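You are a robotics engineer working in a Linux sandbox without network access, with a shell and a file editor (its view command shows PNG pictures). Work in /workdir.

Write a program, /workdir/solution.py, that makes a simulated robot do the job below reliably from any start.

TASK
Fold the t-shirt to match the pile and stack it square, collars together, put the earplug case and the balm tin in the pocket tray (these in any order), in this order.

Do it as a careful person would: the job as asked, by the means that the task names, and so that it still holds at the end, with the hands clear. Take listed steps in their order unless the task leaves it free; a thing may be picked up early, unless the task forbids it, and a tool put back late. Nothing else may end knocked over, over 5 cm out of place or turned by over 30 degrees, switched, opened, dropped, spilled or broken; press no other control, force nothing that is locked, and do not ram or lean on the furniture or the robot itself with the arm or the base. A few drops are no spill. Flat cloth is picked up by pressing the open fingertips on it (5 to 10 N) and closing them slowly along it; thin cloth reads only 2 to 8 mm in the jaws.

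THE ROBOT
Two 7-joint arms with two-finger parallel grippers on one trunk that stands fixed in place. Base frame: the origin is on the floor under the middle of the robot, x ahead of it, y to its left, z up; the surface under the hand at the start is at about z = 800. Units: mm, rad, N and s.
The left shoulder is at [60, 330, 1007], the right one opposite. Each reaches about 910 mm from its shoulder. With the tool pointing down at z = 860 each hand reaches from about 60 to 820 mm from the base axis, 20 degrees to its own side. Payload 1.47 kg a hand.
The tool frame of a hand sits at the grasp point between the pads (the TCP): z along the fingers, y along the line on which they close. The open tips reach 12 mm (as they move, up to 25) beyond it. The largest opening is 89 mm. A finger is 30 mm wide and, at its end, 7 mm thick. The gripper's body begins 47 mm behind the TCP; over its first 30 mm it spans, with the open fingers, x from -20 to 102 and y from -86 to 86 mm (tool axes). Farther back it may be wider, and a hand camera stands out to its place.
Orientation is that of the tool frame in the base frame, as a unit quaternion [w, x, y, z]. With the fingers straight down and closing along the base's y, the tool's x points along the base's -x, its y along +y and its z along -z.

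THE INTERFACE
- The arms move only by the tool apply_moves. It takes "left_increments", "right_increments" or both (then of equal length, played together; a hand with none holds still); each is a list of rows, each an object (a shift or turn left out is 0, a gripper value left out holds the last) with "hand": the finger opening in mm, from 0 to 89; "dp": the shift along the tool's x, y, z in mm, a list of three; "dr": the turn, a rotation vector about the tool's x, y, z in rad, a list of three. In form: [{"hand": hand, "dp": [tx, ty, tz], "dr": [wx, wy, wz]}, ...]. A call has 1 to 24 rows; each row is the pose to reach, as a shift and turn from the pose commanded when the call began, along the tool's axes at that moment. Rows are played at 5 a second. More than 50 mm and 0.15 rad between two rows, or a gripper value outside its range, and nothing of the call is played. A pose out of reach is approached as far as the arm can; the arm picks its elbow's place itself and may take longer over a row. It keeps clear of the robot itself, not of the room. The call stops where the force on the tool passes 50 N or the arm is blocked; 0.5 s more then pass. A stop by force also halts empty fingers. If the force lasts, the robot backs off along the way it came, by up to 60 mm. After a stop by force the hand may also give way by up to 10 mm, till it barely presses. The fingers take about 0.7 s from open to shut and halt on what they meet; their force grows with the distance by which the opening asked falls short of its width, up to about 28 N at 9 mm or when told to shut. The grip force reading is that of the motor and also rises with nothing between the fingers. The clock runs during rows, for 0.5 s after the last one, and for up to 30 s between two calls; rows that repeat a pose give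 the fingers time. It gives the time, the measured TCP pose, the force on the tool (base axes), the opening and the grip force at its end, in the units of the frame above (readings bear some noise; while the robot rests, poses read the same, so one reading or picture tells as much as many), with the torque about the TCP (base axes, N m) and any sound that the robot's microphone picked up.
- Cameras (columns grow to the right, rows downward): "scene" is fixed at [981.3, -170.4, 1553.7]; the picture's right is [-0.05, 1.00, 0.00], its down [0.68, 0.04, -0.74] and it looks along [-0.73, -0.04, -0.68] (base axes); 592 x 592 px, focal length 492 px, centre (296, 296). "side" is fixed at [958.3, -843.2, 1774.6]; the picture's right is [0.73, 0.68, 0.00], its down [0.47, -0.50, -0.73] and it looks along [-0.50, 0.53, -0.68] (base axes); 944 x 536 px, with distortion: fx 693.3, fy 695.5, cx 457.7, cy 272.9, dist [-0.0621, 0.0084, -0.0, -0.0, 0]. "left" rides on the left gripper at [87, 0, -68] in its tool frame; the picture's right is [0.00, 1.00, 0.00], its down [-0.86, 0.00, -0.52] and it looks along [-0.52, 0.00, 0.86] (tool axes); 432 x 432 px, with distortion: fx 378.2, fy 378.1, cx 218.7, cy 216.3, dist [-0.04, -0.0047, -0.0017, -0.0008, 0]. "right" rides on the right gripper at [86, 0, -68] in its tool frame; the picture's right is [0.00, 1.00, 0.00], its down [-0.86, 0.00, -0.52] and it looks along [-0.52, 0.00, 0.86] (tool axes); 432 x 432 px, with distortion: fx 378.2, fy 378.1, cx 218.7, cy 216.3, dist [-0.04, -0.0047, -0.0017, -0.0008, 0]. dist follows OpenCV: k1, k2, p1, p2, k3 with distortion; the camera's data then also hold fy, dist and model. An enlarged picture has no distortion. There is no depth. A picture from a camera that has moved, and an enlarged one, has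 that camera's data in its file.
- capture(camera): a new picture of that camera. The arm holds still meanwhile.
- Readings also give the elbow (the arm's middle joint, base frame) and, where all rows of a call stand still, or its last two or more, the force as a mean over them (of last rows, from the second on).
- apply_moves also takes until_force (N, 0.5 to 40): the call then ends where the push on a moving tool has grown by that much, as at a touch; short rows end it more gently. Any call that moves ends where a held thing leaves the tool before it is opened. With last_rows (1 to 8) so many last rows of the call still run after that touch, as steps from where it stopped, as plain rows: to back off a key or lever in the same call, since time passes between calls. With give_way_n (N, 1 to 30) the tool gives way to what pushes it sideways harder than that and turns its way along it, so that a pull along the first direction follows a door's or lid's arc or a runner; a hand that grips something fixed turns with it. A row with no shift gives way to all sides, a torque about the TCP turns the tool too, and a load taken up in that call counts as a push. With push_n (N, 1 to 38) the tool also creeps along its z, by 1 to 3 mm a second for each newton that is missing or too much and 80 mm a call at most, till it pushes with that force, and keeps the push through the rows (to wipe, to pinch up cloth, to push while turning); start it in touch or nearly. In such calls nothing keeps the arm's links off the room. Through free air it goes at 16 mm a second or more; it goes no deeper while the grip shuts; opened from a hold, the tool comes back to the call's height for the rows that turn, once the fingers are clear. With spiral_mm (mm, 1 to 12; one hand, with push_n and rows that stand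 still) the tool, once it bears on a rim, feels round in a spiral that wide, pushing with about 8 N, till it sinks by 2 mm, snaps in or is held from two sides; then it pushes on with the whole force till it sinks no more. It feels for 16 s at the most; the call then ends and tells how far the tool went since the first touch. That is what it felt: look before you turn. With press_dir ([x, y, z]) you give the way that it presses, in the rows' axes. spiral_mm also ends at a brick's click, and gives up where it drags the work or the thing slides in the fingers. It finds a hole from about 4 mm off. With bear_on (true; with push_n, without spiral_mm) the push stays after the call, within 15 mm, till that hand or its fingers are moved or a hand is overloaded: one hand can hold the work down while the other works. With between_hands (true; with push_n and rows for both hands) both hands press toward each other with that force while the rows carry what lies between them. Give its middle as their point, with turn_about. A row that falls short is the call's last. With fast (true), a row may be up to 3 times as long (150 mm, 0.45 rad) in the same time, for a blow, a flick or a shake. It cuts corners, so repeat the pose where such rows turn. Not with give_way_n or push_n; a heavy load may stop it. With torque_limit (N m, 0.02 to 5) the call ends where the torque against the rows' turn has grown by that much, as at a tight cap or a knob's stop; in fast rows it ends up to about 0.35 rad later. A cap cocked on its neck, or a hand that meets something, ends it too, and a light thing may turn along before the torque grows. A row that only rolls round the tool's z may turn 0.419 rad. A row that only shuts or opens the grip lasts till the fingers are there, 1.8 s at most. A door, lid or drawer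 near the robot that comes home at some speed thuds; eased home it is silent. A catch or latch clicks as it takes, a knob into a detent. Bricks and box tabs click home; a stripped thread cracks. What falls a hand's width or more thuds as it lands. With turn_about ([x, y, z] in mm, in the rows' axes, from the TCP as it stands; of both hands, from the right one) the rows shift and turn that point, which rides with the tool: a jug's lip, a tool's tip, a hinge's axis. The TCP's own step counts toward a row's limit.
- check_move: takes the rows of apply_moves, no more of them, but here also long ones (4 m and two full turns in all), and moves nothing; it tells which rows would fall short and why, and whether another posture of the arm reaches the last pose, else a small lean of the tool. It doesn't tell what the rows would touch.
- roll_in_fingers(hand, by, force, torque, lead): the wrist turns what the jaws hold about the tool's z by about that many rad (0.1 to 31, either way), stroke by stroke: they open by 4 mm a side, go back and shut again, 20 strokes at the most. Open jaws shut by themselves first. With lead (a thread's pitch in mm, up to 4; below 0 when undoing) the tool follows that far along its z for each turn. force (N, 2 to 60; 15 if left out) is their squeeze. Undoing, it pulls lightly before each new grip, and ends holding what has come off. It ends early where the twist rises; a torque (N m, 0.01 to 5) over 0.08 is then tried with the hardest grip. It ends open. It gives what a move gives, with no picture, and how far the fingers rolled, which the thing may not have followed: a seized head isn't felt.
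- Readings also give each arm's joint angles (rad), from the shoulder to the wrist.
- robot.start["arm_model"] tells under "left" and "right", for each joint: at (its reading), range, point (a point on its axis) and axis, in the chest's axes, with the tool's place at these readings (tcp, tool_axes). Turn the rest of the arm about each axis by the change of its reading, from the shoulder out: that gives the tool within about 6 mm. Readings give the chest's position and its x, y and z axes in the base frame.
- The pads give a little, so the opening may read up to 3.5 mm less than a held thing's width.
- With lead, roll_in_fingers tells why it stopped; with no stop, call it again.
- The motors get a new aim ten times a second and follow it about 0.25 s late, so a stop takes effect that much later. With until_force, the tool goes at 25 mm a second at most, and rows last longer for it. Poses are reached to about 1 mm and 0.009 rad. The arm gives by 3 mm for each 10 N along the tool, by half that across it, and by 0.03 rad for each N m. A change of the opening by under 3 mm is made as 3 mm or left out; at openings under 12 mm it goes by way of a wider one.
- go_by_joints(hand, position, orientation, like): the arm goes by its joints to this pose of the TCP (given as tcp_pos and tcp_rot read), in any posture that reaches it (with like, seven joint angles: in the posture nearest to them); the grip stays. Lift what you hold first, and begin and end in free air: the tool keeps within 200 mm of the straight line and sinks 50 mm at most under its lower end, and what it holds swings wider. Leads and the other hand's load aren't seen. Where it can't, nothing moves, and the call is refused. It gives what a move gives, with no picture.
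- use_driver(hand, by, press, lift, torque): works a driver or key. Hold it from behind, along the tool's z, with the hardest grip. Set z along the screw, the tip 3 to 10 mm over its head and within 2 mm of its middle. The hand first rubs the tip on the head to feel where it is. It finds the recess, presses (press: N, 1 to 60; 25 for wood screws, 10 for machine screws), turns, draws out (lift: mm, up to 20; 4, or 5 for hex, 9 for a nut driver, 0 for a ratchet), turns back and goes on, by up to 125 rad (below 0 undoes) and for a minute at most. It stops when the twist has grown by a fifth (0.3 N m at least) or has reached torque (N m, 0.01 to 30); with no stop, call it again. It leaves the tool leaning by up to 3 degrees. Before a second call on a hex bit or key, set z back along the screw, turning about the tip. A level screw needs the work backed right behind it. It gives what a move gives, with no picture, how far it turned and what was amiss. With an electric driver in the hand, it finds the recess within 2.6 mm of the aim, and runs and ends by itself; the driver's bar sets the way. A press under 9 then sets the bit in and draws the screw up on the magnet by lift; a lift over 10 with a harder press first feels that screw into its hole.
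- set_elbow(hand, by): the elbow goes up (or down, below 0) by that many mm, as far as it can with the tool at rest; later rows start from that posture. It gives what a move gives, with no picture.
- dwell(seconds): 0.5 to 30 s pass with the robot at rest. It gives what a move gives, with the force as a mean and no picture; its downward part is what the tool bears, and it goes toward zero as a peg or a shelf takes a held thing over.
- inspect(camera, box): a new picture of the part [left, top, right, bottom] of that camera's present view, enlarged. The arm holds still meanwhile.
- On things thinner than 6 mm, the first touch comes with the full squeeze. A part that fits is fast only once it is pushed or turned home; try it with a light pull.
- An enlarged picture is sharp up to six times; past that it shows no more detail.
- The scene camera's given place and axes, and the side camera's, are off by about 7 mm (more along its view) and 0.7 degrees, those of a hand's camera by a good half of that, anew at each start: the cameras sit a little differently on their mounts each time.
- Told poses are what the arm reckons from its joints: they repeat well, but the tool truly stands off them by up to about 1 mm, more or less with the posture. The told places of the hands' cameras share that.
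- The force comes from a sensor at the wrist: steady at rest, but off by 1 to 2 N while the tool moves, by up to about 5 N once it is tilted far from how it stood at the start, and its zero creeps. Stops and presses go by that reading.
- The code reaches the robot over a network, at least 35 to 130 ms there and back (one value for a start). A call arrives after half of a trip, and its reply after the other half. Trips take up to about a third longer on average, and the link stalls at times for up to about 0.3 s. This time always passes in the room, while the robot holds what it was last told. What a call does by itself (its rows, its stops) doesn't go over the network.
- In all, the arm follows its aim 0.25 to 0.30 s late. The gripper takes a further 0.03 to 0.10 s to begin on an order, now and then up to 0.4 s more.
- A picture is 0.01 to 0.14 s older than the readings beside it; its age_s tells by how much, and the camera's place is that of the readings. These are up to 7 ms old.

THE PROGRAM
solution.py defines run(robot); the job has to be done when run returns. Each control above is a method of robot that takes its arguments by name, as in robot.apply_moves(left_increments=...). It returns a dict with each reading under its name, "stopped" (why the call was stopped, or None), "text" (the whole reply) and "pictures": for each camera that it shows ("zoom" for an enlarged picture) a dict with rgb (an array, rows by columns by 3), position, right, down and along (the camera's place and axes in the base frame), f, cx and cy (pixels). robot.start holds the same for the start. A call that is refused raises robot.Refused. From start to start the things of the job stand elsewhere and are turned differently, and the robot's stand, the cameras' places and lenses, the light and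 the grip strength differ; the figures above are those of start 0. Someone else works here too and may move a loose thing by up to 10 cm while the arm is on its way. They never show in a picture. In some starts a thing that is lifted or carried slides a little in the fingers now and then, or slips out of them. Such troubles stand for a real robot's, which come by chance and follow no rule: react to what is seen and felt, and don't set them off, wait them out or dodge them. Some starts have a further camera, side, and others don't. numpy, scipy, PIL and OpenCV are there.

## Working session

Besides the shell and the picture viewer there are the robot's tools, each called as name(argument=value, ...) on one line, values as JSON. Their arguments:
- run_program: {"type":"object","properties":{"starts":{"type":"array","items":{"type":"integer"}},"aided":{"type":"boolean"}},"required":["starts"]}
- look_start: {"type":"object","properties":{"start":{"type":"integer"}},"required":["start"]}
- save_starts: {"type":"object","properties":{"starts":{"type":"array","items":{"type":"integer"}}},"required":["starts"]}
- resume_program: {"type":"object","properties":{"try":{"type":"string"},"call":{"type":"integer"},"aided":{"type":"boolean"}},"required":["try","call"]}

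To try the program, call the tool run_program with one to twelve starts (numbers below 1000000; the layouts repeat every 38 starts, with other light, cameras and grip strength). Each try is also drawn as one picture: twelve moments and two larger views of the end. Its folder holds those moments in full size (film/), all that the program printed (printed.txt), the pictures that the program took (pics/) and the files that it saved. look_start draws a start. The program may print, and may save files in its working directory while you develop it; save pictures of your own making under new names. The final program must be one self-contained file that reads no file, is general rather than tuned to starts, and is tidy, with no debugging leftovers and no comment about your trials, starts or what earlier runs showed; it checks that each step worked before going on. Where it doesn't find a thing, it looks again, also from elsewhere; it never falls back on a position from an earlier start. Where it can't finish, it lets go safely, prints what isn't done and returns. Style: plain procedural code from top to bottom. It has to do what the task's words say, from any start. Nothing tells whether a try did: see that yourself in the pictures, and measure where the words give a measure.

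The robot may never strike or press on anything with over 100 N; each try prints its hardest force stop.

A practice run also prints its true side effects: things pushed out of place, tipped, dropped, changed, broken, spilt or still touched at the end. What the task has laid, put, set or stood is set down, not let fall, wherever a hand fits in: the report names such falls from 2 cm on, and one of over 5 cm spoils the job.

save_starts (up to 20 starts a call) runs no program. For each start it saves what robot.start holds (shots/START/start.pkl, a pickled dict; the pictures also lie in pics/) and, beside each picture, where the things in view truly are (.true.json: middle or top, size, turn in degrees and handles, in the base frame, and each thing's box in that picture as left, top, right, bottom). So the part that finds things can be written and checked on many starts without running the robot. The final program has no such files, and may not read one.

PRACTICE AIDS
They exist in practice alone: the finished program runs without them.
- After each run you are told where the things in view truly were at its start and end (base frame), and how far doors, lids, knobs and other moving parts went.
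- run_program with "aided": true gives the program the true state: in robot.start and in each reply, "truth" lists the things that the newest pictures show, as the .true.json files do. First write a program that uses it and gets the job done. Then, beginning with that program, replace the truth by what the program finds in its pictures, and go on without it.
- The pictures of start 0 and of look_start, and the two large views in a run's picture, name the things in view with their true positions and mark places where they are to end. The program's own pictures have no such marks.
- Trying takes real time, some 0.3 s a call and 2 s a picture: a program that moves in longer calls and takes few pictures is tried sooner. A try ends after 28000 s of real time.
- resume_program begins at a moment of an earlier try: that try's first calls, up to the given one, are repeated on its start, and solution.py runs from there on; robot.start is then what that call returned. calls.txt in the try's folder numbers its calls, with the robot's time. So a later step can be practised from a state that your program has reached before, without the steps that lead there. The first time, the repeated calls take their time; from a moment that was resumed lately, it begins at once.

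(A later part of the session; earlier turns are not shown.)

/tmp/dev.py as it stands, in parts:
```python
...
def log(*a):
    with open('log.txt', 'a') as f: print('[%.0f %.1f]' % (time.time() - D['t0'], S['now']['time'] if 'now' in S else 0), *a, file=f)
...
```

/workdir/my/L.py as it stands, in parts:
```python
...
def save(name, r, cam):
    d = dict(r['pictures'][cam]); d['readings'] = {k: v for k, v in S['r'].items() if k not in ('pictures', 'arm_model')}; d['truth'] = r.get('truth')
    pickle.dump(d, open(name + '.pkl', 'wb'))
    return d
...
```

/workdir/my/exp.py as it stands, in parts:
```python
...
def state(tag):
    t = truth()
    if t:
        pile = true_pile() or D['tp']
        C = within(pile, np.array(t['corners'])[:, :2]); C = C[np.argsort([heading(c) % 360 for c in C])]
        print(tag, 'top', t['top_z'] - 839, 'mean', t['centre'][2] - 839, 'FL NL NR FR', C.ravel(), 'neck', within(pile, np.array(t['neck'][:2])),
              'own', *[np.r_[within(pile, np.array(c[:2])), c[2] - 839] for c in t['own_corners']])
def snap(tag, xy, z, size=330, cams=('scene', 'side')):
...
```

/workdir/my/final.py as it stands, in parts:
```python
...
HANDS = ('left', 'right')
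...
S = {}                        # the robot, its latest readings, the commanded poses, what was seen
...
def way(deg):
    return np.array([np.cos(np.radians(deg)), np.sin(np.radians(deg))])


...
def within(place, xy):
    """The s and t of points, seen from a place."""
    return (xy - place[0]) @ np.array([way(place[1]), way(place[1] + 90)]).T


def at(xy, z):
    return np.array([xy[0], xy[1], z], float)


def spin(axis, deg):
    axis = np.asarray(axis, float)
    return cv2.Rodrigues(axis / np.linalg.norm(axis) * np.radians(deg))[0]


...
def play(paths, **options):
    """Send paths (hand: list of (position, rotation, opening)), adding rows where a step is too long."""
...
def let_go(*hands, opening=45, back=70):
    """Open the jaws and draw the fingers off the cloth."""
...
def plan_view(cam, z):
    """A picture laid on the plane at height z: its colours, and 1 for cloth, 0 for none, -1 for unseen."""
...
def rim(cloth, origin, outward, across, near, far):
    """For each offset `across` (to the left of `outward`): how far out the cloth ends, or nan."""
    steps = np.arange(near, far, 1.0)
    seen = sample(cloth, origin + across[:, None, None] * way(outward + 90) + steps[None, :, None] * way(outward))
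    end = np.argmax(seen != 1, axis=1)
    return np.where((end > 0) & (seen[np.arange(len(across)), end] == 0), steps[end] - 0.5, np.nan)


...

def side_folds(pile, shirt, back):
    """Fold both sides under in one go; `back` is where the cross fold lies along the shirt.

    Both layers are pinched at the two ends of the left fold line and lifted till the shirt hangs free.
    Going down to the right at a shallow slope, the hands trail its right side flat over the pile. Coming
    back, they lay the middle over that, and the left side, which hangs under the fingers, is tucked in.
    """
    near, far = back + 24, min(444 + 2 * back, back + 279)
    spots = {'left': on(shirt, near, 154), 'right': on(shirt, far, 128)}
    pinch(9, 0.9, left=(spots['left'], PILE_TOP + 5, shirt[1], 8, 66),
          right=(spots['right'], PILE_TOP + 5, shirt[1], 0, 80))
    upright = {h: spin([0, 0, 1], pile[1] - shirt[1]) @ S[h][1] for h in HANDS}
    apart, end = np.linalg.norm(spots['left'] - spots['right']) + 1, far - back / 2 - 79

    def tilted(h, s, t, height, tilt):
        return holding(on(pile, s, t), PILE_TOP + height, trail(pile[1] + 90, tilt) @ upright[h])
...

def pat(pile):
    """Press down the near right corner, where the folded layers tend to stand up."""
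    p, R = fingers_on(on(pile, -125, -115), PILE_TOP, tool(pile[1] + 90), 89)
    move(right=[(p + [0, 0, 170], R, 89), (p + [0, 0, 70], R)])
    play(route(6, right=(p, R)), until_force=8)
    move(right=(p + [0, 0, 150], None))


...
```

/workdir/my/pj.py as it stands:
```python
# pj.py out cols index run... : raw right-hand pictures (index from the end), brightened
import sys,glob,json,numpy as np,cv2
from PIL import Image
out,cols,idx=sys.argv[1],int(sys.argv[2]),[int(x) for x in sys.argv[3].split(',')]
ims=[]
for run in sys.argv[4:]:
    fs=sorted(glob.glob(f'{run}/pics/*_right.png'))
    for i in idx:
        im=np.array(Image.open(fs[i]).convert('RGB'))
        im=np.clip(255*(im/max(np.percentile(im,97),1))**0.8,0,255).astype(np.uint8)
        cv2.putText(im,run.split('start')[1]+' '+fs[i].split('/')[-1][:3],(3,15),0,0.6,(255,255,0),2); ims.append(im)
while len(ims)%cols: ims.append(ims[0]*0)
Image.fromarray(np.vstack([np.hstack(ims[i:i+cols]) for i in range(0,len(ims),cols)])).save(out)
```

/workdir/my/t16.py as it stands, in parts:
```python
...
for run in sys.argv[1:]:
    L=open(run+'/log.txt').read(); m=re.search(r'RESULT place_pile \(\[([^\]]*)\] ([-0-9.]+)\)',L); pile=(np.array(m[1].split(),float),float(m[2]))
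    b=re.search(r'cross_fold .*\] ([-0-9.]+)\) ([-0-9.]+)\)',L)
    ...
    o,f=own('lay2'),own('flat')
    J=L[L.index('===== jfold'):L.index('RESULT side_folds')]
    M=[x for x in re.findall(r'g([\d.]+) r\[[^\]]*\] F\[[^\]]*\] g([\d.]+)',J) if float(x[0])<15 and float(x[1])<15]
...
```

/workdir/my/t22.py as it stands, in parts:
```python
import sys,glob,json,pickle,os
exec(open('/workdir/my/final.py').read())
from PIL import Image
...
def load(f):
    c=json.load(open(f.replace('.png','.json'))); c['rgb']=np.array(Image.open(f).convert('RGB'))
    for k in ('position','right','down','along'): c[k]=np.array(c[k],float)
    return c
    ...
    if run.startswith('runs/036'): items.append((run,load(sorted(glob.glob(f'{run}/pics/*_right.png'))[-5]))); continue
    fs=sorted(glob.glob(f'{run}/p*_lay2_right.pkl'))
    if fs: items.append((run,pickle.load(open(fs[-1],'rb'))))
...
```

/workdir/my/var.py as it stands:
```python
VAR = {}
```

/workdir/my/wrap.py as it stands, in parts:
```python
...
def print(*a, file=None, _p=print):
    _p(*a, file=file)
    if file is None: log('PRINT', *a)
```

View /workdir/my/v.png

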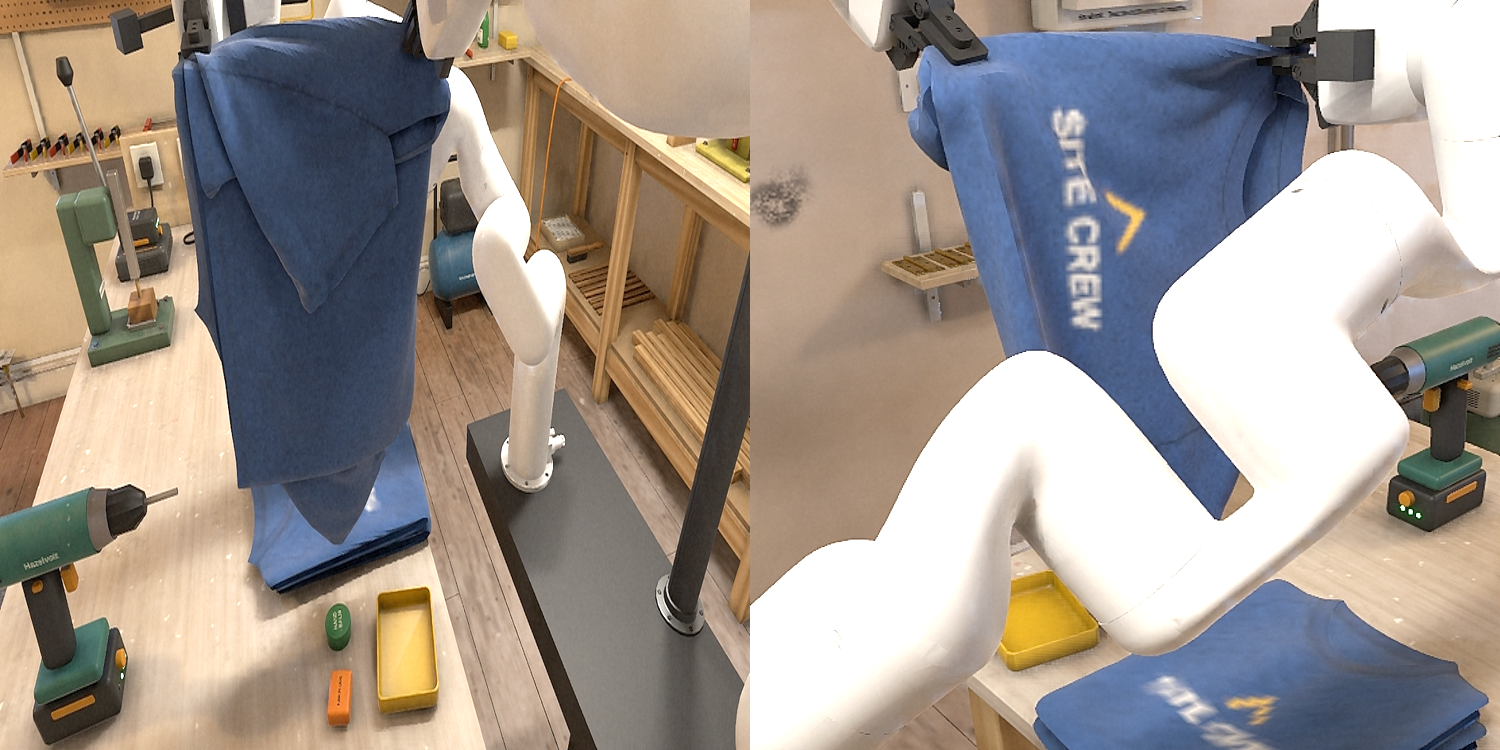

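```bash
cd /workdir; cat > my/x.py <<'EOF'
SRC = '035_start364'
def experiment(pile, shirt, back):
    global carry, pinch
    pinch = lambda *a, **k: None
    _c = carry
    def look(tag):
        play({h: [(*S[h], None)] * 3 for h in HANDS})
        m = (S['left'][0] + S['right'][0]) / 2
        snap(tag, m[:2], 1150, 270, ('scene',)); print('   F', *[np.array(S['now'][h + '_force']) for h in HANDS])
    def carry(*a, **k):
        _c(*a, **k)
        p, R = S['left']; q = p + 18 * R[:, 2]; ahead = at(way(pile[1]), 0)
        def left(d, M=np.eye(3)): _c(10, left=(q + d - 18 * (M @ R)[:, 2], M @ R))
        left(-6 * ahead); look('taut')
        left([0, 0, 18]); look('higher')
        left([0, 0, -18]); look('lower')
        left(0, spin([0, 0, 1], -20)); look('yawneg')
        left(0); look('back')
        raise SystemExit
    side_folds(pile, shirt, back)
EOF
cat my/final.py my/wrap.py my/var.py my/exp.py my/x.py > solution.py
```

```text
(no output)
```

resume_program(try="035_start364", call=93, aided=true)

```text
start 364: the program ran to its end; ended at 233 s after 22 calls; force stops 0; side effects: crew pile was pushed out of place; crew tee is still touched; picture: runs/040_start364/film.png
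truly, at the start (base frame, mm): blue crew t-shirt middle [575.0, -644.0, 845.0], its own corners (two of the hem, then the upper outer ends) [[468.0, -653.0, 808.0], [587.0, -637.0, 801.0], [473.0, -710.0, 801.0], [502.0, -585.0, 801.0]], the middle of its top edge [703.0, -675.0, 803.0], 12% lying open; earplug case middle [568.0, -52.0, 810.0], turned -107.0 degrees; pocket tray top [449.0, -70.0, 804.0], turned -103.0 degrees; balm tin middle [557.0, -134.0, 810.0], turned -95.0 degrees; pocket tray middle [449.0, -70.0, 812.0], turned -103.0 degrees
truly, at the end (base frame, mm): blue crew t-shirt middle [519.0, -172.0, 1185.0], its own corners (two of the hem, then the upper outer ends) [[657.0, -142.0, 1274.0], [683.0, -175.0, 997.0], [558.0, -208.0, 876.0], [563.0, -135.0, 1198.0]], the middle of its top edge [687.0, -203.0, 1231.0], 9% lying open; earplug case middle [568.0, -52.0, 810.0], turned -107.0 degrees; pocket tray top [449.0, -70.0, 804.0], turned -103.0 degrees; balm tin middle [557.0, -134.0, 810.0], turned -95.0 degrees; drill driver chuck middle [837.0, -190.0, 1007.0], turned to -0.0 degrees (shut 0.0, open 360.0)
truly, parts that move: drill driver chuck turns from 0 (shut) to 360 (open) degrees: -0 at the start, -0 to -0 on the way, -0 at the end; drill driver battery release button slides from 0 (shut) to 4 (open) mm: -0 at the start, -0 to -0 on the way, -0 at the end; drill driver trigger slides from 0 (shut) to 8 (open) mm: -0 at the start, -0 to -0 on the way, -0 at the end; drill driver direction switch slides from 0 (shut) to 8 (open) mm: 0 at the start, 0 to 0 on the way, 0 at the end
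taut top 529.0 mean 347.0 FL NL NR FR [ 177.  125.  131.  204. -171.  219. -140.  116.] neck [159. 144.] own [127. 204. 436.] [154. 172. 158.] [ 29. 134.  38.] [ 31. 210. 360.]
   F [ 2. -0. -1.] [-2.  0.  0.]
higher top 545.0 mean 356.0 FL NL NR FR [ 168.  125.  129.  205. -169.  219. -145.  106.] neck [154. 143.] own [125. 205. 436.] [137. 176. 157.] [  5. 139.  46.] [ 25. 210. 365.]
   F [ 1. -1. -1.] [-1.  0.  0.]
lower top 518.0 mean 337.0 FL NL NR FR [ 193.  132.  174.  178. -165.  219. -122.  121.] neck [167. 146.] own [132. 202. 434.] [175. 168. 161.] [ 60. 132.  31.] [ 44. 208. 353.]
   F [ 1. -0. -1.] [-1.  0. -0.]
yawneg top 529.0 mean 346.0 FL NL NR FR [ 177.  124.  131.  203. -159.  232. -136.  119.] neck [159. 143.] own [128. 203. 435.] [155. 171. 158.] [ 28. 136.  38.] [ 33. 208. 359.]
   F [ 1. -0. -1.] [-1. -0. -0.]
back top 529.0 mean 346.0 FL NL NR FR [ 180.  127.  156.  182. -166.  220. -135.  114.] neck [161. 144.] own [129. 204. 435.] [156. 172. 158.] [ 32. 137.  37.] [ 35. 210. 359.]
   F [ 1. -0. -1.] [-1.  0.  0.]
```

```bash
cd /workdir; cp my/final.py solution.py; cat > my/zz.py <<'EOF'
from PIL import Image, ImageDraw
import glob,sys
fs=sorted(glob.glob(sys.argv[1]+'/z*.png')); n=min(len(fs),int(sys.argv[2])); w=int(sys.argv[3])
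W=Image.new('RGB',(w*n,w*-(-len(fs)//n)))
for i,f in enumerate(fs):
    m=Image.open(f).convert('RGB').resize((w,w)).point(lambda v:min(255,int(255*(v/170)**0.8))); ImageDraw.Draw(m).text((4,4),f.split('/')[-1],fill=(255,255,0)); W.paste(m,(w*(i%n),w*(i//n)))
W.save('/workdir/my/v.png')
EOF
python3 my/zz.py $(ls -d runs/* | tail -1) 5 380
```

```text
(no output)
```

View /workdir/my/v.png

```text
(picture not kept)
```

```bash
cd /workdir; diff my/final.py solution.py && echo same; cat > my/t23.py <<'EOF'
import sys,glob,json,pickle,os,re
exec(open('/workdir/my/final.py').read())
np.set_printoptions(precision=0,suppress=True,linewidth=200)
rows=[]
for run in sorted(glob.glob('runs/02[378]_*')+glob.glob('runs/035_*')):
    fs=sorted(glob.glob(f'{run}/p*_lay2_right.pkl'))
    if not fs: continue
    L=open(run+'/log.txt').read()
    m=re.search(r'RESULT cross_fold \(+\[([^\]]*)\] ([-0-9.]+)\) ([-0-9.]+)',L)
    sh=(np.array(m[1].split(),float),float(m[2])); back=float(m[3])
    p=re.search(r'RESULT place_pile \(\[([^\]]*)\] ([-0-9.]+)\) true pile \(\[([^\]]*)\] ([-0-9.]+)\)',L)
    pile=(np.array(p[1].split(),float),float(p[2])); tp=(np.array(p[3].split(),float),float(p[4]))
    c=pickle.load(open(fs[-1],'rb')); P=plan_view(c,835)[1]
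    N=rim(P,sh[0],sh[1]+180,-np.array([190.,154,120,60,0,-60,-120]),80,260)
    j=L[L.index('===== jfold'):]
    g=re.findall(r'l\[([^\]]*)\] F\[[^\]]*\] g([0-9.]+) r\[([^\]]*)\] F\[[^\]]*\] g([0-9.]+)',j)
    g=[x for x in g if float(x[1])<15][0]
    st=re.search(r'STATE jfold top_z ([0-9.]+) corners (.*) neck',L)
    C=np.array([x.split() for x in re.findall(r'\[([^\]]*)\]',st[2])],float) if st else np.zeros((4,2)); NR=C[np.argmin(C.sum(1))]
    k=int(run.split('start')[1])
    rows.append((N[1]+back+24,'%s lay%2d inset %3.0f back %4.0f edge+back %s skew %4.1f emb s %4.0f gaps %s %s NR %s'%(run[5:],k%38,N[1]+back+24,back,N+back,sh[1]-pile[1],within(tp,sh[0])[0],g[1],g[3],NR)))
for r in sorted(rows,key=lambda r:-np.nan_to_num(r[0])): print(r[1])
EOF
python3 my/t23.py
```

```text
same
023_start265 lay37 inset  56 back -165 edge+back [31. 32. 28. 22. 16. 16. 12.] skew -2.8 emb s  -18 gaps 5.2 14.4 NR [-174. -100.]
028_start322 lay18 inset  55 back -163 edge+back [31. 31. 27. 19. 16. 14. 13.] skew -2.0 emb s  -20 gaps 5.2 6.7 NR [-159. -113.]
023_start236 lay 8 inset  54 back -164 edge+back [32. 30. 28. 20. 16. 16. 10.] skew -1.7 emb s  -20 gaps 5.8 9.4 NR [-179. -117.]
035_start347 lay 5 inset  54 back -166 edge+back [27. 30. 32. 25. 20. 19. 12.] skew -3.8 emb s  -16 gaps 5.6 9.6 NR [-168. -107.]
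035_start354 lay12 inset  54 back -162 edge+back [38. 30. 27. 23. 21. 19. 11.] skew -3.3 emb s  -18 gaps 3.9 9.9 NR [-160. -115.]
035_start379 lay37 inset  54 back -169 edge+back [25. 30. 23. 16. 13. 12.  7.] skew -2.6 emb s  -14 gaps 5.3 6.5 NR [-164. -113.]
028_start312 lay 8 inset  52 back -158 edge+back [34. 28. 27. 22. 19. 20. nan] skew -2.0 emb s  -24 gaps 4.4 12.0 NR [-168. -115.]
027_start303 lay37 inset  52 back -170 edge+back [29. 28. 23. 17. 14. 12.  6.] skew -2.2 emb s  -11 gaps 5.6 11.9 NR [-175. -116.]
027_start269 lay 3 inset  51 back -170 edge+back [27. 27. 22. 19. 17. 15.  7.] skew -3.7 emb s  -13 gaps 4.7 6.5 NR [-169. -109.]
023_start241 lay13 inset  51 back -164 edge+back [28. 27. 22. 15. 14. 14.  9.] skew -1.7 emb s  -20 gaps 5.5 8.4 NR [-174. -118.]
028_start316 lay12 inset  51 back -162 edge+back [26. 27. 25. 20. 17. 16. 11.] skew -2.1 emb s  -19 gaps 4.8 6.4 NR [-175. -117.]
023_start246 lay18 inset  51 back -165 edge+back [34. 27. 24. 18. 21. 21. 13.] skew -2.2 emb s  -16 gaps 4.8 5.5 NR [-169. -111.]
023_start229 lay 1 inset  51 back -165 edge+back [26. 27. 22. 19. 15. 15.  7.] skew -1.8 emb s  -16 gaps 4.1 7.6 NR [-156. -109.]
027_start276 lay10 inset  50 back -177 edge+back [24. 26. 26. 22. 23. 22. 14.] skew -2.7 emb s   -6 gaps 5.1 9.1 NR [-164. -119.]
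027_start277 lay11 inset  50 back -171 edge+back [28. 26. 22. 20. 16. 14.  6.] skew -3.3 emb s  -12 gaps 4.8 6.7 NR [-168. -119.]
023_start232 lay 4 inset  48 back -170 edge+back [26. 24. 20. 15. 15. 15.  6.] skew -1.0 emb s  -10 gaps 4.8 7.6 NR [-155. -132.]
028_start331 lay27 inset  48 back -172 edge+back [28. 24. 21. 19. 14. 11. nan] skew -5.2 emb s  -13 gaps 3.6 6.0 NR [-164.  -99.]
035_start350 lay 8 inset  48 back -174 edge+back [31. 24. 20. 17. 12.  9.  1.] skew -4.5 emb s  -11 gaps 5.5 17.2 NR [-158. -115.]
028_start309 lay 5 inset  48 back -156 edge+back [27. 24. 21. 20. 19. 19.  4.] skew -1.6 emb s  -26 gaps 5.2 11.6 NR [-160. -118.]
023_start237 lay 9 inset  48 back -164 edge+back [27. 24. 22. 17. 16. 16. 11.] skew -1.8 emb s  -16 gaps 7.3 15.2 NR [-157. -135.]
027_start285 lay19 inset  48 back -169 edge+back [23. 24. 21. 13. 12. 10.  2.] skew -2.0 emb s  -15 gaps 5.0 10.8 NR [-170. -118.]
023_start239 lay11 inset  48 back -170 edge+back [28. 24. 22. 14. 14. 16. 12.] skew -2.4 emb s  -13 gaps 5.1 10.9 NR [-165. -127.]
023_start228 lay 0 inset  47 back -165 edge+back [24. 23. 19. 15. 15. 12.  2.] skew -1.1 emb s  -16 gaps 4.4 12.7 NR [-158. -116.]
035_start355 lay13 inset  47 back -166 edge+back [27. 23. 20. 17. 17. 16.  9.] skew -2.3 emb s  -16 gaps 5.7 7.5 NR [-168. -125.]
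027_start268 lay 2 inset  46 back -167 edge+back [27. 22. 17. 17. 14. 16.  7.] skew -3.2 emb s  -15 gaps 5.9 8.1 NR [-163. -123.]
028_start315 lay11 inset  46 back -164 edge+back [26. 22. 19. 14. 14. 15.  7.] skew -2.7 emb s  -18 gaps 4.9 7.2 NR [-171. -117.]
035_start363 lay21 inset  46 back -169 edge+back [26. 22. 19. 14. 12. 13.  6.] skew -1.7 emb s  -14 gaps 5.2 6.8 NR [-176. -119.]
028_start311 lay 7 inset  45 back -163 edge+back [26. 21. 19. 16. 18. 19. 14.] skew -3.4 emb s  -20 gaps 7.1 8.1 NR [-165. -128.]
035_start361 lay19 inset  45 back -161 edge+back [21. 21. 22. 17. 16. 17.  4.] skew -2.5 emb s  -22 gaps 5.2 6.8 NR [-169. -108.]
035_start364 lay22 inset  45 back -156 edge+back [20. 21. 16.  9. 10. 14.  9.] skew -0.7 emb s  -26 gaps 5.1 8.2 NR [-169. -107.]
023_start258 lay30 inset  45 back -162 edge+back [22. 21. 17. 12. 13. 17. 12.] skew -2.1 emb s  -19 gaps 5.2 7.6 NR [-158. -118.]
028_start306 lay 2 inset  45 back -174 edge+back [22. 21. 19. 17. 15. 15.  7.] skew -1.8 emb s   -9 gaps 4.7 7.4 NR [-164. -121.]
035_start360 lay18 inset  44 back -164 edge+back [22. 20. 21. 18. 17. 16. 11.] skew -2.9 emb s  -19 gaps 6.1 7.0 NR [-166. -114.]
027_start288 lay22 inset  44 back -158 edge+back [21. 20. 20. 17. 16. 14. 13.] skew -1.2 emb s  -26 gaps 5.9 8.8 NR [-171. -118.]
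028_start327 lay23 inset  43 back -169 edge+back [19. 19. 15. 15. 14. 15. 10.] skew -1.3 emb s  -13 gaps 5.0 7.9 NR [-172. -122.]
027_start290 lay24 inset  43 back -164 edge+back [18. 19. 18. 14. 14. 13.  7.] skew -0.8 emb s  -16 gaps 6.7 8.8 NR [-167. -123.]
028_start314 lay10 inset  43 back -161 edge+back [20. 19. 17. 14. 14. 13. 12.] skew -1.6 emb s  -22 gaps 5.9 7.3 NR [-164. -113.]
023_start247 lay19 inset  42 back -169 edge+back [17. 18. 14. 12. 12. 13.  3.] skew -2.2 emb s  -15 gaps 5.6 10.9 NR [-175. -113.]
023_start242 lay14 inset  42 back -164 edge+back [21. 18. 17. 17. 18. 18.  9.] skew -2.2 emb s  -17 gaps 6.7 6.4 NR [-160. -133.]
027_start281 lay15 inset  42 back -174 edge+back [22. 18. 15. 11. 10. 10. 10.] skew  0.2 emb s   -8 gaps 3.6 7.2 NR [-166. -119.]
027_start274 lay 8 inset  42 back -154 edge+back [19. 18. 17. 17. 18. 20. 10.] skew -0.9 emb s  -29 gaps 6.8 6.8 NR [-177. -116.]
035_start353 lay11 inset  41 back -151 edge+back [16. 17. 15. 12. 15. 21. 18.] skew  1.0 emb s  -31 gaps 5.2 6.0 NR [-174. -108.]
027_start293 lay27 inset  41 back -170 edge+back [24. 17. 17. 16. 13. 12.  1.] skew -2.9 emb s  -13 gaps 4.9 6.5 NR [-177. -113.]
027_start272 lay 6 inset  40 back -168 edge+back [22. 16. 13.  9.  9. 10.  6.] skew -2.3 emb s  -14 gaps 5.5 6.4 NR [-168. -110.]
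035_start344 lay 2 inset  34 back -167 edge+back [ 7. 10.  9.  9.  9.  9.  6.] skew -0.9 emb s  -21 gaps 6.4 6.9 NR [-169. -116.]
035_start369 lay27 inset  33 back -164 edge+back [13.  9.  5.  5.  5.  8.  8.] skew -1.9 emb s  -30 gaps 7.2 5.6 NR [-191. -121.]
028_start336 lay32 inset  32 back -156 edge+back [ 7.  8. 10. 11. 13. 16. 13.] skew  0.2 emb s  -27 gaps 5.2 7.6 NR [-172. -110.]
```

```bash
cd /workdir; python3 - <<'EOF'
import glob,re,numpy as np
rows=[]
for run in sorted(glob.glob('runs/0[123]*_start*')):
    try: L=open(run+'/log.txt').read()
    except: continue
    if '===== jfold' not in L: continue
    j=L[L.index('===== jfold'):]; j=j[:j.index('RESULT')] if 'RESULT' in j else j
    g=[(np.array(x[0].split(),float),x[2]) for x in re.findall(r'l\[([^\]]*)\] F\[[^\]]*\] g([0-9.]+) (.*)',j) if float(x[1])<15]
    if not g: continue
    p=min(g,key=lambda x:x[0][1])[0]; bl=[x[1][-110:] for x in g if 'stopped' in x[1] or 'short' in x[1]]
    rows.append((p[0],run[5:],p,bl[:1]))
for r in sorted(rows,key=lambda r:r[0])[:14]: print(*r[1:])
print('blocked'); [print(*r[1:]) for r in rows if r[3]]
EOF
cat > my/x.py <<'EOF'
SRC = '035_start364'
NEARER = 14
import inspect as _i
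def experiment(pile, shirt, back):
    global pinch
    src = open('/workdir/my/final.py').read(); src = src[src.index('def side_folds'):src.index('def pat(')]
    exec(src.replace('back + 24', 'back + 24 - NEARER'), globals())
    _p = pinch
    def pinch(press, elbow, left, right):
        let_go('left', opening=66, back=30)
        _p(press, elbow, left=left)
    side_folds(pile, shirt, back); state('fold')
EOF
cat my/final.py my/wrap.py my/var.py my/exp.py my/x.py > solution.py
```

```text
018_start86 [ 328. -338.  982.] []
020_start86 [ 345. -496. 1118.] []
022_start200 [ 346. -498. 1125.] []
027_start276 [ 346. -486. 1132.] []
018_start87 [ 348. -342.  983.] []
028_start314 [ 348. -499. 1130.] []
019_start86 [ 349. -498. 1138.] []
019_start87 [ 351. -497. 1136.] []
020_start87 [ 355. -493. 1129.] []
018_start78 [ 356. -299.  982.] []
021_start163 [ 356. -497. 1132.] []
023_start247 [ 356. -496. 1129.] []
018_start82 [ 357. -287. 1348.] []
019_start82 [ 357. -474. 1128.] []
blocked
```

resume_program(try="035_start364", call=93, aided=true)

```text
start 364: the program ran to its end; ended at 244 s after 14 calls; force stops 0; side effects: crew pile was pushed out of place; picture: runs/041_start364/film.png
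truly, at the start (base frame, mm): blue crew t-shirt middle [575.0, -644.0, 845.0], its own corners (two of the hem, then the upper outer ends) [[468.0, -653.0, 808.0], [587.0, -637.0, 801.0], [473.0, -710.0, 801.0], [502.0, -585.0, 801.0]], the middle of its top edge [703.0, -675.0, 803.0], 12% lying open; earplug case middle [568.0, -52.0, 810.0], turned -107.0 degrees; pocket tray top [449.0, -70.0, 804.0], turned -103.0 degrees; balm tin middle [557.0, -134.0, 810.0], turned -95.0 degrees; pocket tray middle [449.0, -70.0, 812.0], turned -103.0 degrees
truly, at the end (base frame, mm): blue crew t-shirt middle [509.0, -334.0, 852.0], its own corners (two of the hem, then the upper outer ends) [[638.0, -306.0, 841.0], [668.0, -376.0, 841.0], [566.0, -263.0, 840.0], [540.0, -362.0, 855.0]], the middle of its top edge [687.0, -344.0, 841.0], 27% lying open; earplug case middle [568.0, -52.0, 810.0], turned -107.0 degrees; pocket tray top [449.0, -70.0, 804.0], turned -103.0 degrees; balm tin middle [557.0, -134.0, 810.0], turned -95.0 degrees; folded crew t-shirt middle [528.0, -343.0, 829.0], turned -90.0 degrees; pocket tray middle [449.0, -70.0, 812.0], turned -103.0 degrees; folded crew t-shirt middle [529.0, -353.0, 809.0], turned -93.0 degrees; drill driver chuck middle [837.0, -190.0, 1007.0], turned to -0.0 degrees (shut 0.0, open 360.0)
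truly, parts that move: drill driver chuck turns from 0 (shut) to 360 (open) degrees: -0 at the start, -0 to -0 on the way, -0 at the end; drill driver battery release button slides from 0 (shut) to 4 (open) mm: -0 at the start, -0 to -0 on the way, -0 at the end; drill driver trigger slides from 0 (shut) to 8 (open) mm: -0 at the start, -0 to -0 on the way, -0 at the end; drill driver direction switch slides from 0 (shut) to 8 (open) mm: 0 at the start, 0 to 0 on the way, 0 at the end
fold top 49.0 mean 13.0 FL NL NR FR [ 142.  135. -182.  145. -171. -109.  146. -135.] neck [159.  -1.] own [110.  37.   2.] [140. -33.   2.] [38. 80.  1.] [ 12. -19.  16.]
```

```bash
cd /workdir; cp my/final.py solution.py; r=$(ls -d runs/* | tail -1); cut -c1-150 $r/log.txt | head -14; python3 my/pj.py my/v.png 2 -1 runs/039_start364 $r
```

```text
[44 210.3]     l[ 364. -248.  869.] F[-0.  1.  8.] g5.1 r[ 624. -278.  869.] F[-0. -2.  8.] g8.2 N 28 19 
[79 212.2]     l[ 359. -247.  916.] F[-1.  0. -0.] g66.0 r[ 624. -278.  869.] F[-0. -2.  8.] g8.2 N 0 19 
[110 214.1]     l[ 352. -245.  883.] F[-0. -0.  0.] g66.0 r[ 624. -278.  869.] F[-0. -2.  9.] g8.2 N 0 19 
[127 215.1]     l[ 352. -244.  862.] F[-1. -0.  3.] g66.3 r[ 624. -278.  869.] F[-1. -2.  8.] g8.2 N 1 19 
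[173 217.5]     l[ 351. -246.  868.] F[-0. -1.  6.] g6.8 r[ 624. -278.  869.] F[-0. -2.  8.] g8.2 N 16 19 
[281 223.9]     l[ 382. -128. 1358.] F[ 1. -0. -1.] g6.5 r[ 650. -218. 1341.] F[-1.  0.  0.] g6.8 N 15 16 
[293 224.8]     l[ 382. -127. 1364.] F[ 1. -1. -1.] g6.5 r[ 649. -218. 1347.] F[-1.  0. -0.] g6.8 N 15 16 
[369 230.4]     l[ 377. -478. 1125.] F[ 1.  0. -1.] g6.5 r[ 639. -560. 1125.] F[-1. -0. -1.] g6.8 N 15 16 
[381 231.3]     l[ 377. -479. 1124.] F[ 1. -0. -1.] g6.5 r[ 639. -562. 1125.] F[-1.  0. -0.] g6.8 N 15 15 
[446 236.0]     l[ 374. -199.  876.] F[ 0. -2.  2.] g6.8 r[ 646. -227.  878.] F[-0. -2.  3.] g6.8 N 16 16 
[471 237.9]     l[ 365. -159.  954.] F[-0. -0. -0.] g34.7 r[ 646. -222.  969.] F[ 0. -0. -0.] g34.7 N 0 0 
[474 240.8]     l[ 399.  160. 1078.] F[-0.  0.  0.] g88.4 r[ 584. -439. 1144.] F[-0. -0. -0.] g34.7 N 0 0 
[476 242.9]     l[ 400.  160. 1078.] F[-0.  0. -0.] g88.4 r[ 494. -377. 1230.] F[-0.  0. -0.] g34.7 N 0 0 
[478 244.2]     l[ 400.  160. 1078.] F[-0. -0. -0.] g88.4 r[ 449. -337. 1177.] F[-0. -0.  0.] g88.7 N 0 0 
```

View /workdir/my/v.png

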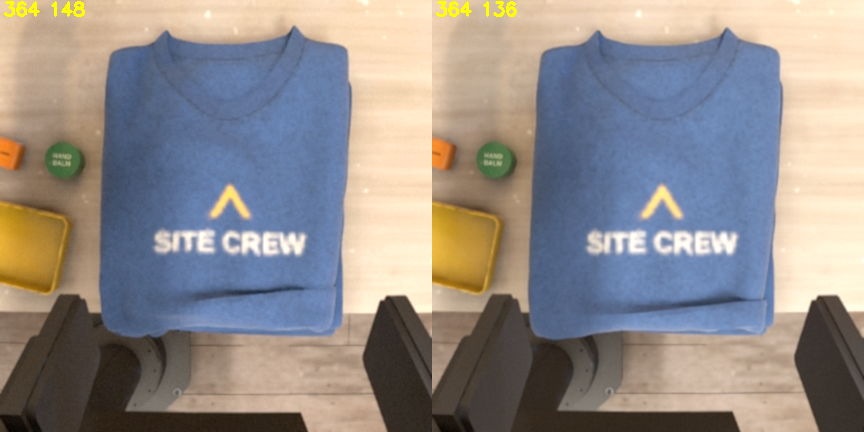

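```bash
cd /workdir; cat > my/x.py <<'EOF'
SRC = '035_start364'
STROKES = ([((None, 64, 25), (None, 70, 0)), ((None, 284, 55), (None, 296, -20)),
            ((195, 414, 55), (140, 426, -40)), ((195, 500, 55), (140, 512, -40))],
           [((135, 428, 55), (80, 432, -40)), ((55, 380, 55), (0, 376, -40)),
            ((-118, 333, 55), (-162, 320, -40)), ((-160, 287, 55), (-212, 279, -40))], STROKES[2])
def experiment(pile, shirt, back):
    global pinch
    pinch = lambda *a, **k: None
    side_folds(pile, shirt, back); state('fold')
EOF
cat my/final.py my/wrap.py my/var.py my/exp.py my/x.py > solution.py
```

```text
(no output)
```

resume_program(try="035_start364", call=93, aided=true)

```text
start 364: the program ran to its end; ended at 237 s after 9 calls; force stops 0; side effects: crew pile was pushed out of place; picture: runs/042_start364/film.png
truly, at the start (base frame, mm): blue crew t-shirt middle [575.0, -644.0, 845.0], its own corners (two of the hem, then the upper outer ends) [[468.0, -653.0, 808.0], [587.0, -637.0, 801.0], [473.0, -710.0, 801.0], [502.0, -585.0, 801.0]], the middle of its top edge [703.0, -675.0, 803.0], 12% lying open; earplug case middle [568.0, -52.0, 810.0], turned -107.0 degrees; pocket tray top [449.0, -70.0, 804.0], turned -103.0 degrees; balm tin middle [557.0, -134.0, 810.0], turned -95.0 degrees; pocket tray middle [449.0, -70.0, 812.0], turned -103.0 degrees
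truly, at the end (base frame, mm): blue crew t-shirt middle [513.0, -334.0, 852.0], its own corners (two of the hem, then the upper outer ends) [[641.0, -295.0, 841.0], [675.0, -380.0, 842.0], [579.0, -266.0, 840.0], [541.0, -365.0, 856.0]], the middle of its top edge [689.0, -342.0, 841.0], 27% lying open; earplug case middle [568.0, -52.0, 810.0], turned -107.0 degrees; pocket tray top [449.0, -70.0, 804.0], turned -103.0 degrees; balm tin middle [557.0, -134.0, 810.0], turned -95.0 degrees; folded crew t-shirt middle [528.0, -344.0, 829.0], turned -90.0 degrees; pocket tray middle [449.0, -70.0, 812.0], turned -103.0 degrees; folded crew t-shirt middle [529.0, -353.0, 809.0], turned -93.0 degrees; drill driver chuck middle [837.0, -190.0, 1007.0], turned to -0.0 degrees (shut 0.0, open 360.0)
truly, parts that move: drill driver chuck turns from 0 (shut) to 360 (open) degrees: -0 at the start, -0 to -0 on the way, -0 at the end; drill driver battery release button slides from 0 (shut) to 4 (open) mm: -0 at the start, -0 to -0 on the way, -0 at the end; drill driver trigger slides from 0 (shut) to 8 (open) mm: -0 at the start, -0 to -0 on the way, -0 at the end; drill driver direction switch slides from 0 (shut) to 8 (open) mm: 0 at the start, 0 to 0 on the way, 0 at the end
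fold top 55.0 mean 13.0 FL NL NR FR [ 142.  138. -171.  138. -165. -100.  148. -132.] neck [161.   2.] own [113.  49.   2.] [147. -36.   3.] [51. 78.  1.] [ 13. -21.  17.]
```

```bash
cd /workdir; cp my/final.py solution.py; r=$(ls -d runs/* | tail -1); python3 my/pj.py my/v.png 2 -1 runs/039_start364 $r
```

```text
(no output)
```

View /workdir/my/v.png

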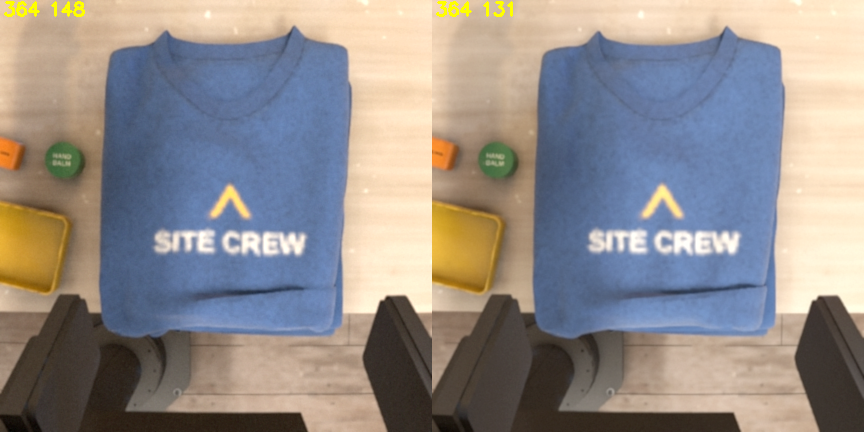

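```bash
cd /workdir; cp my/final.py solution.py; cmp solution.py runs/036_start380/solution.py && echo identical
```

```text
identical
```

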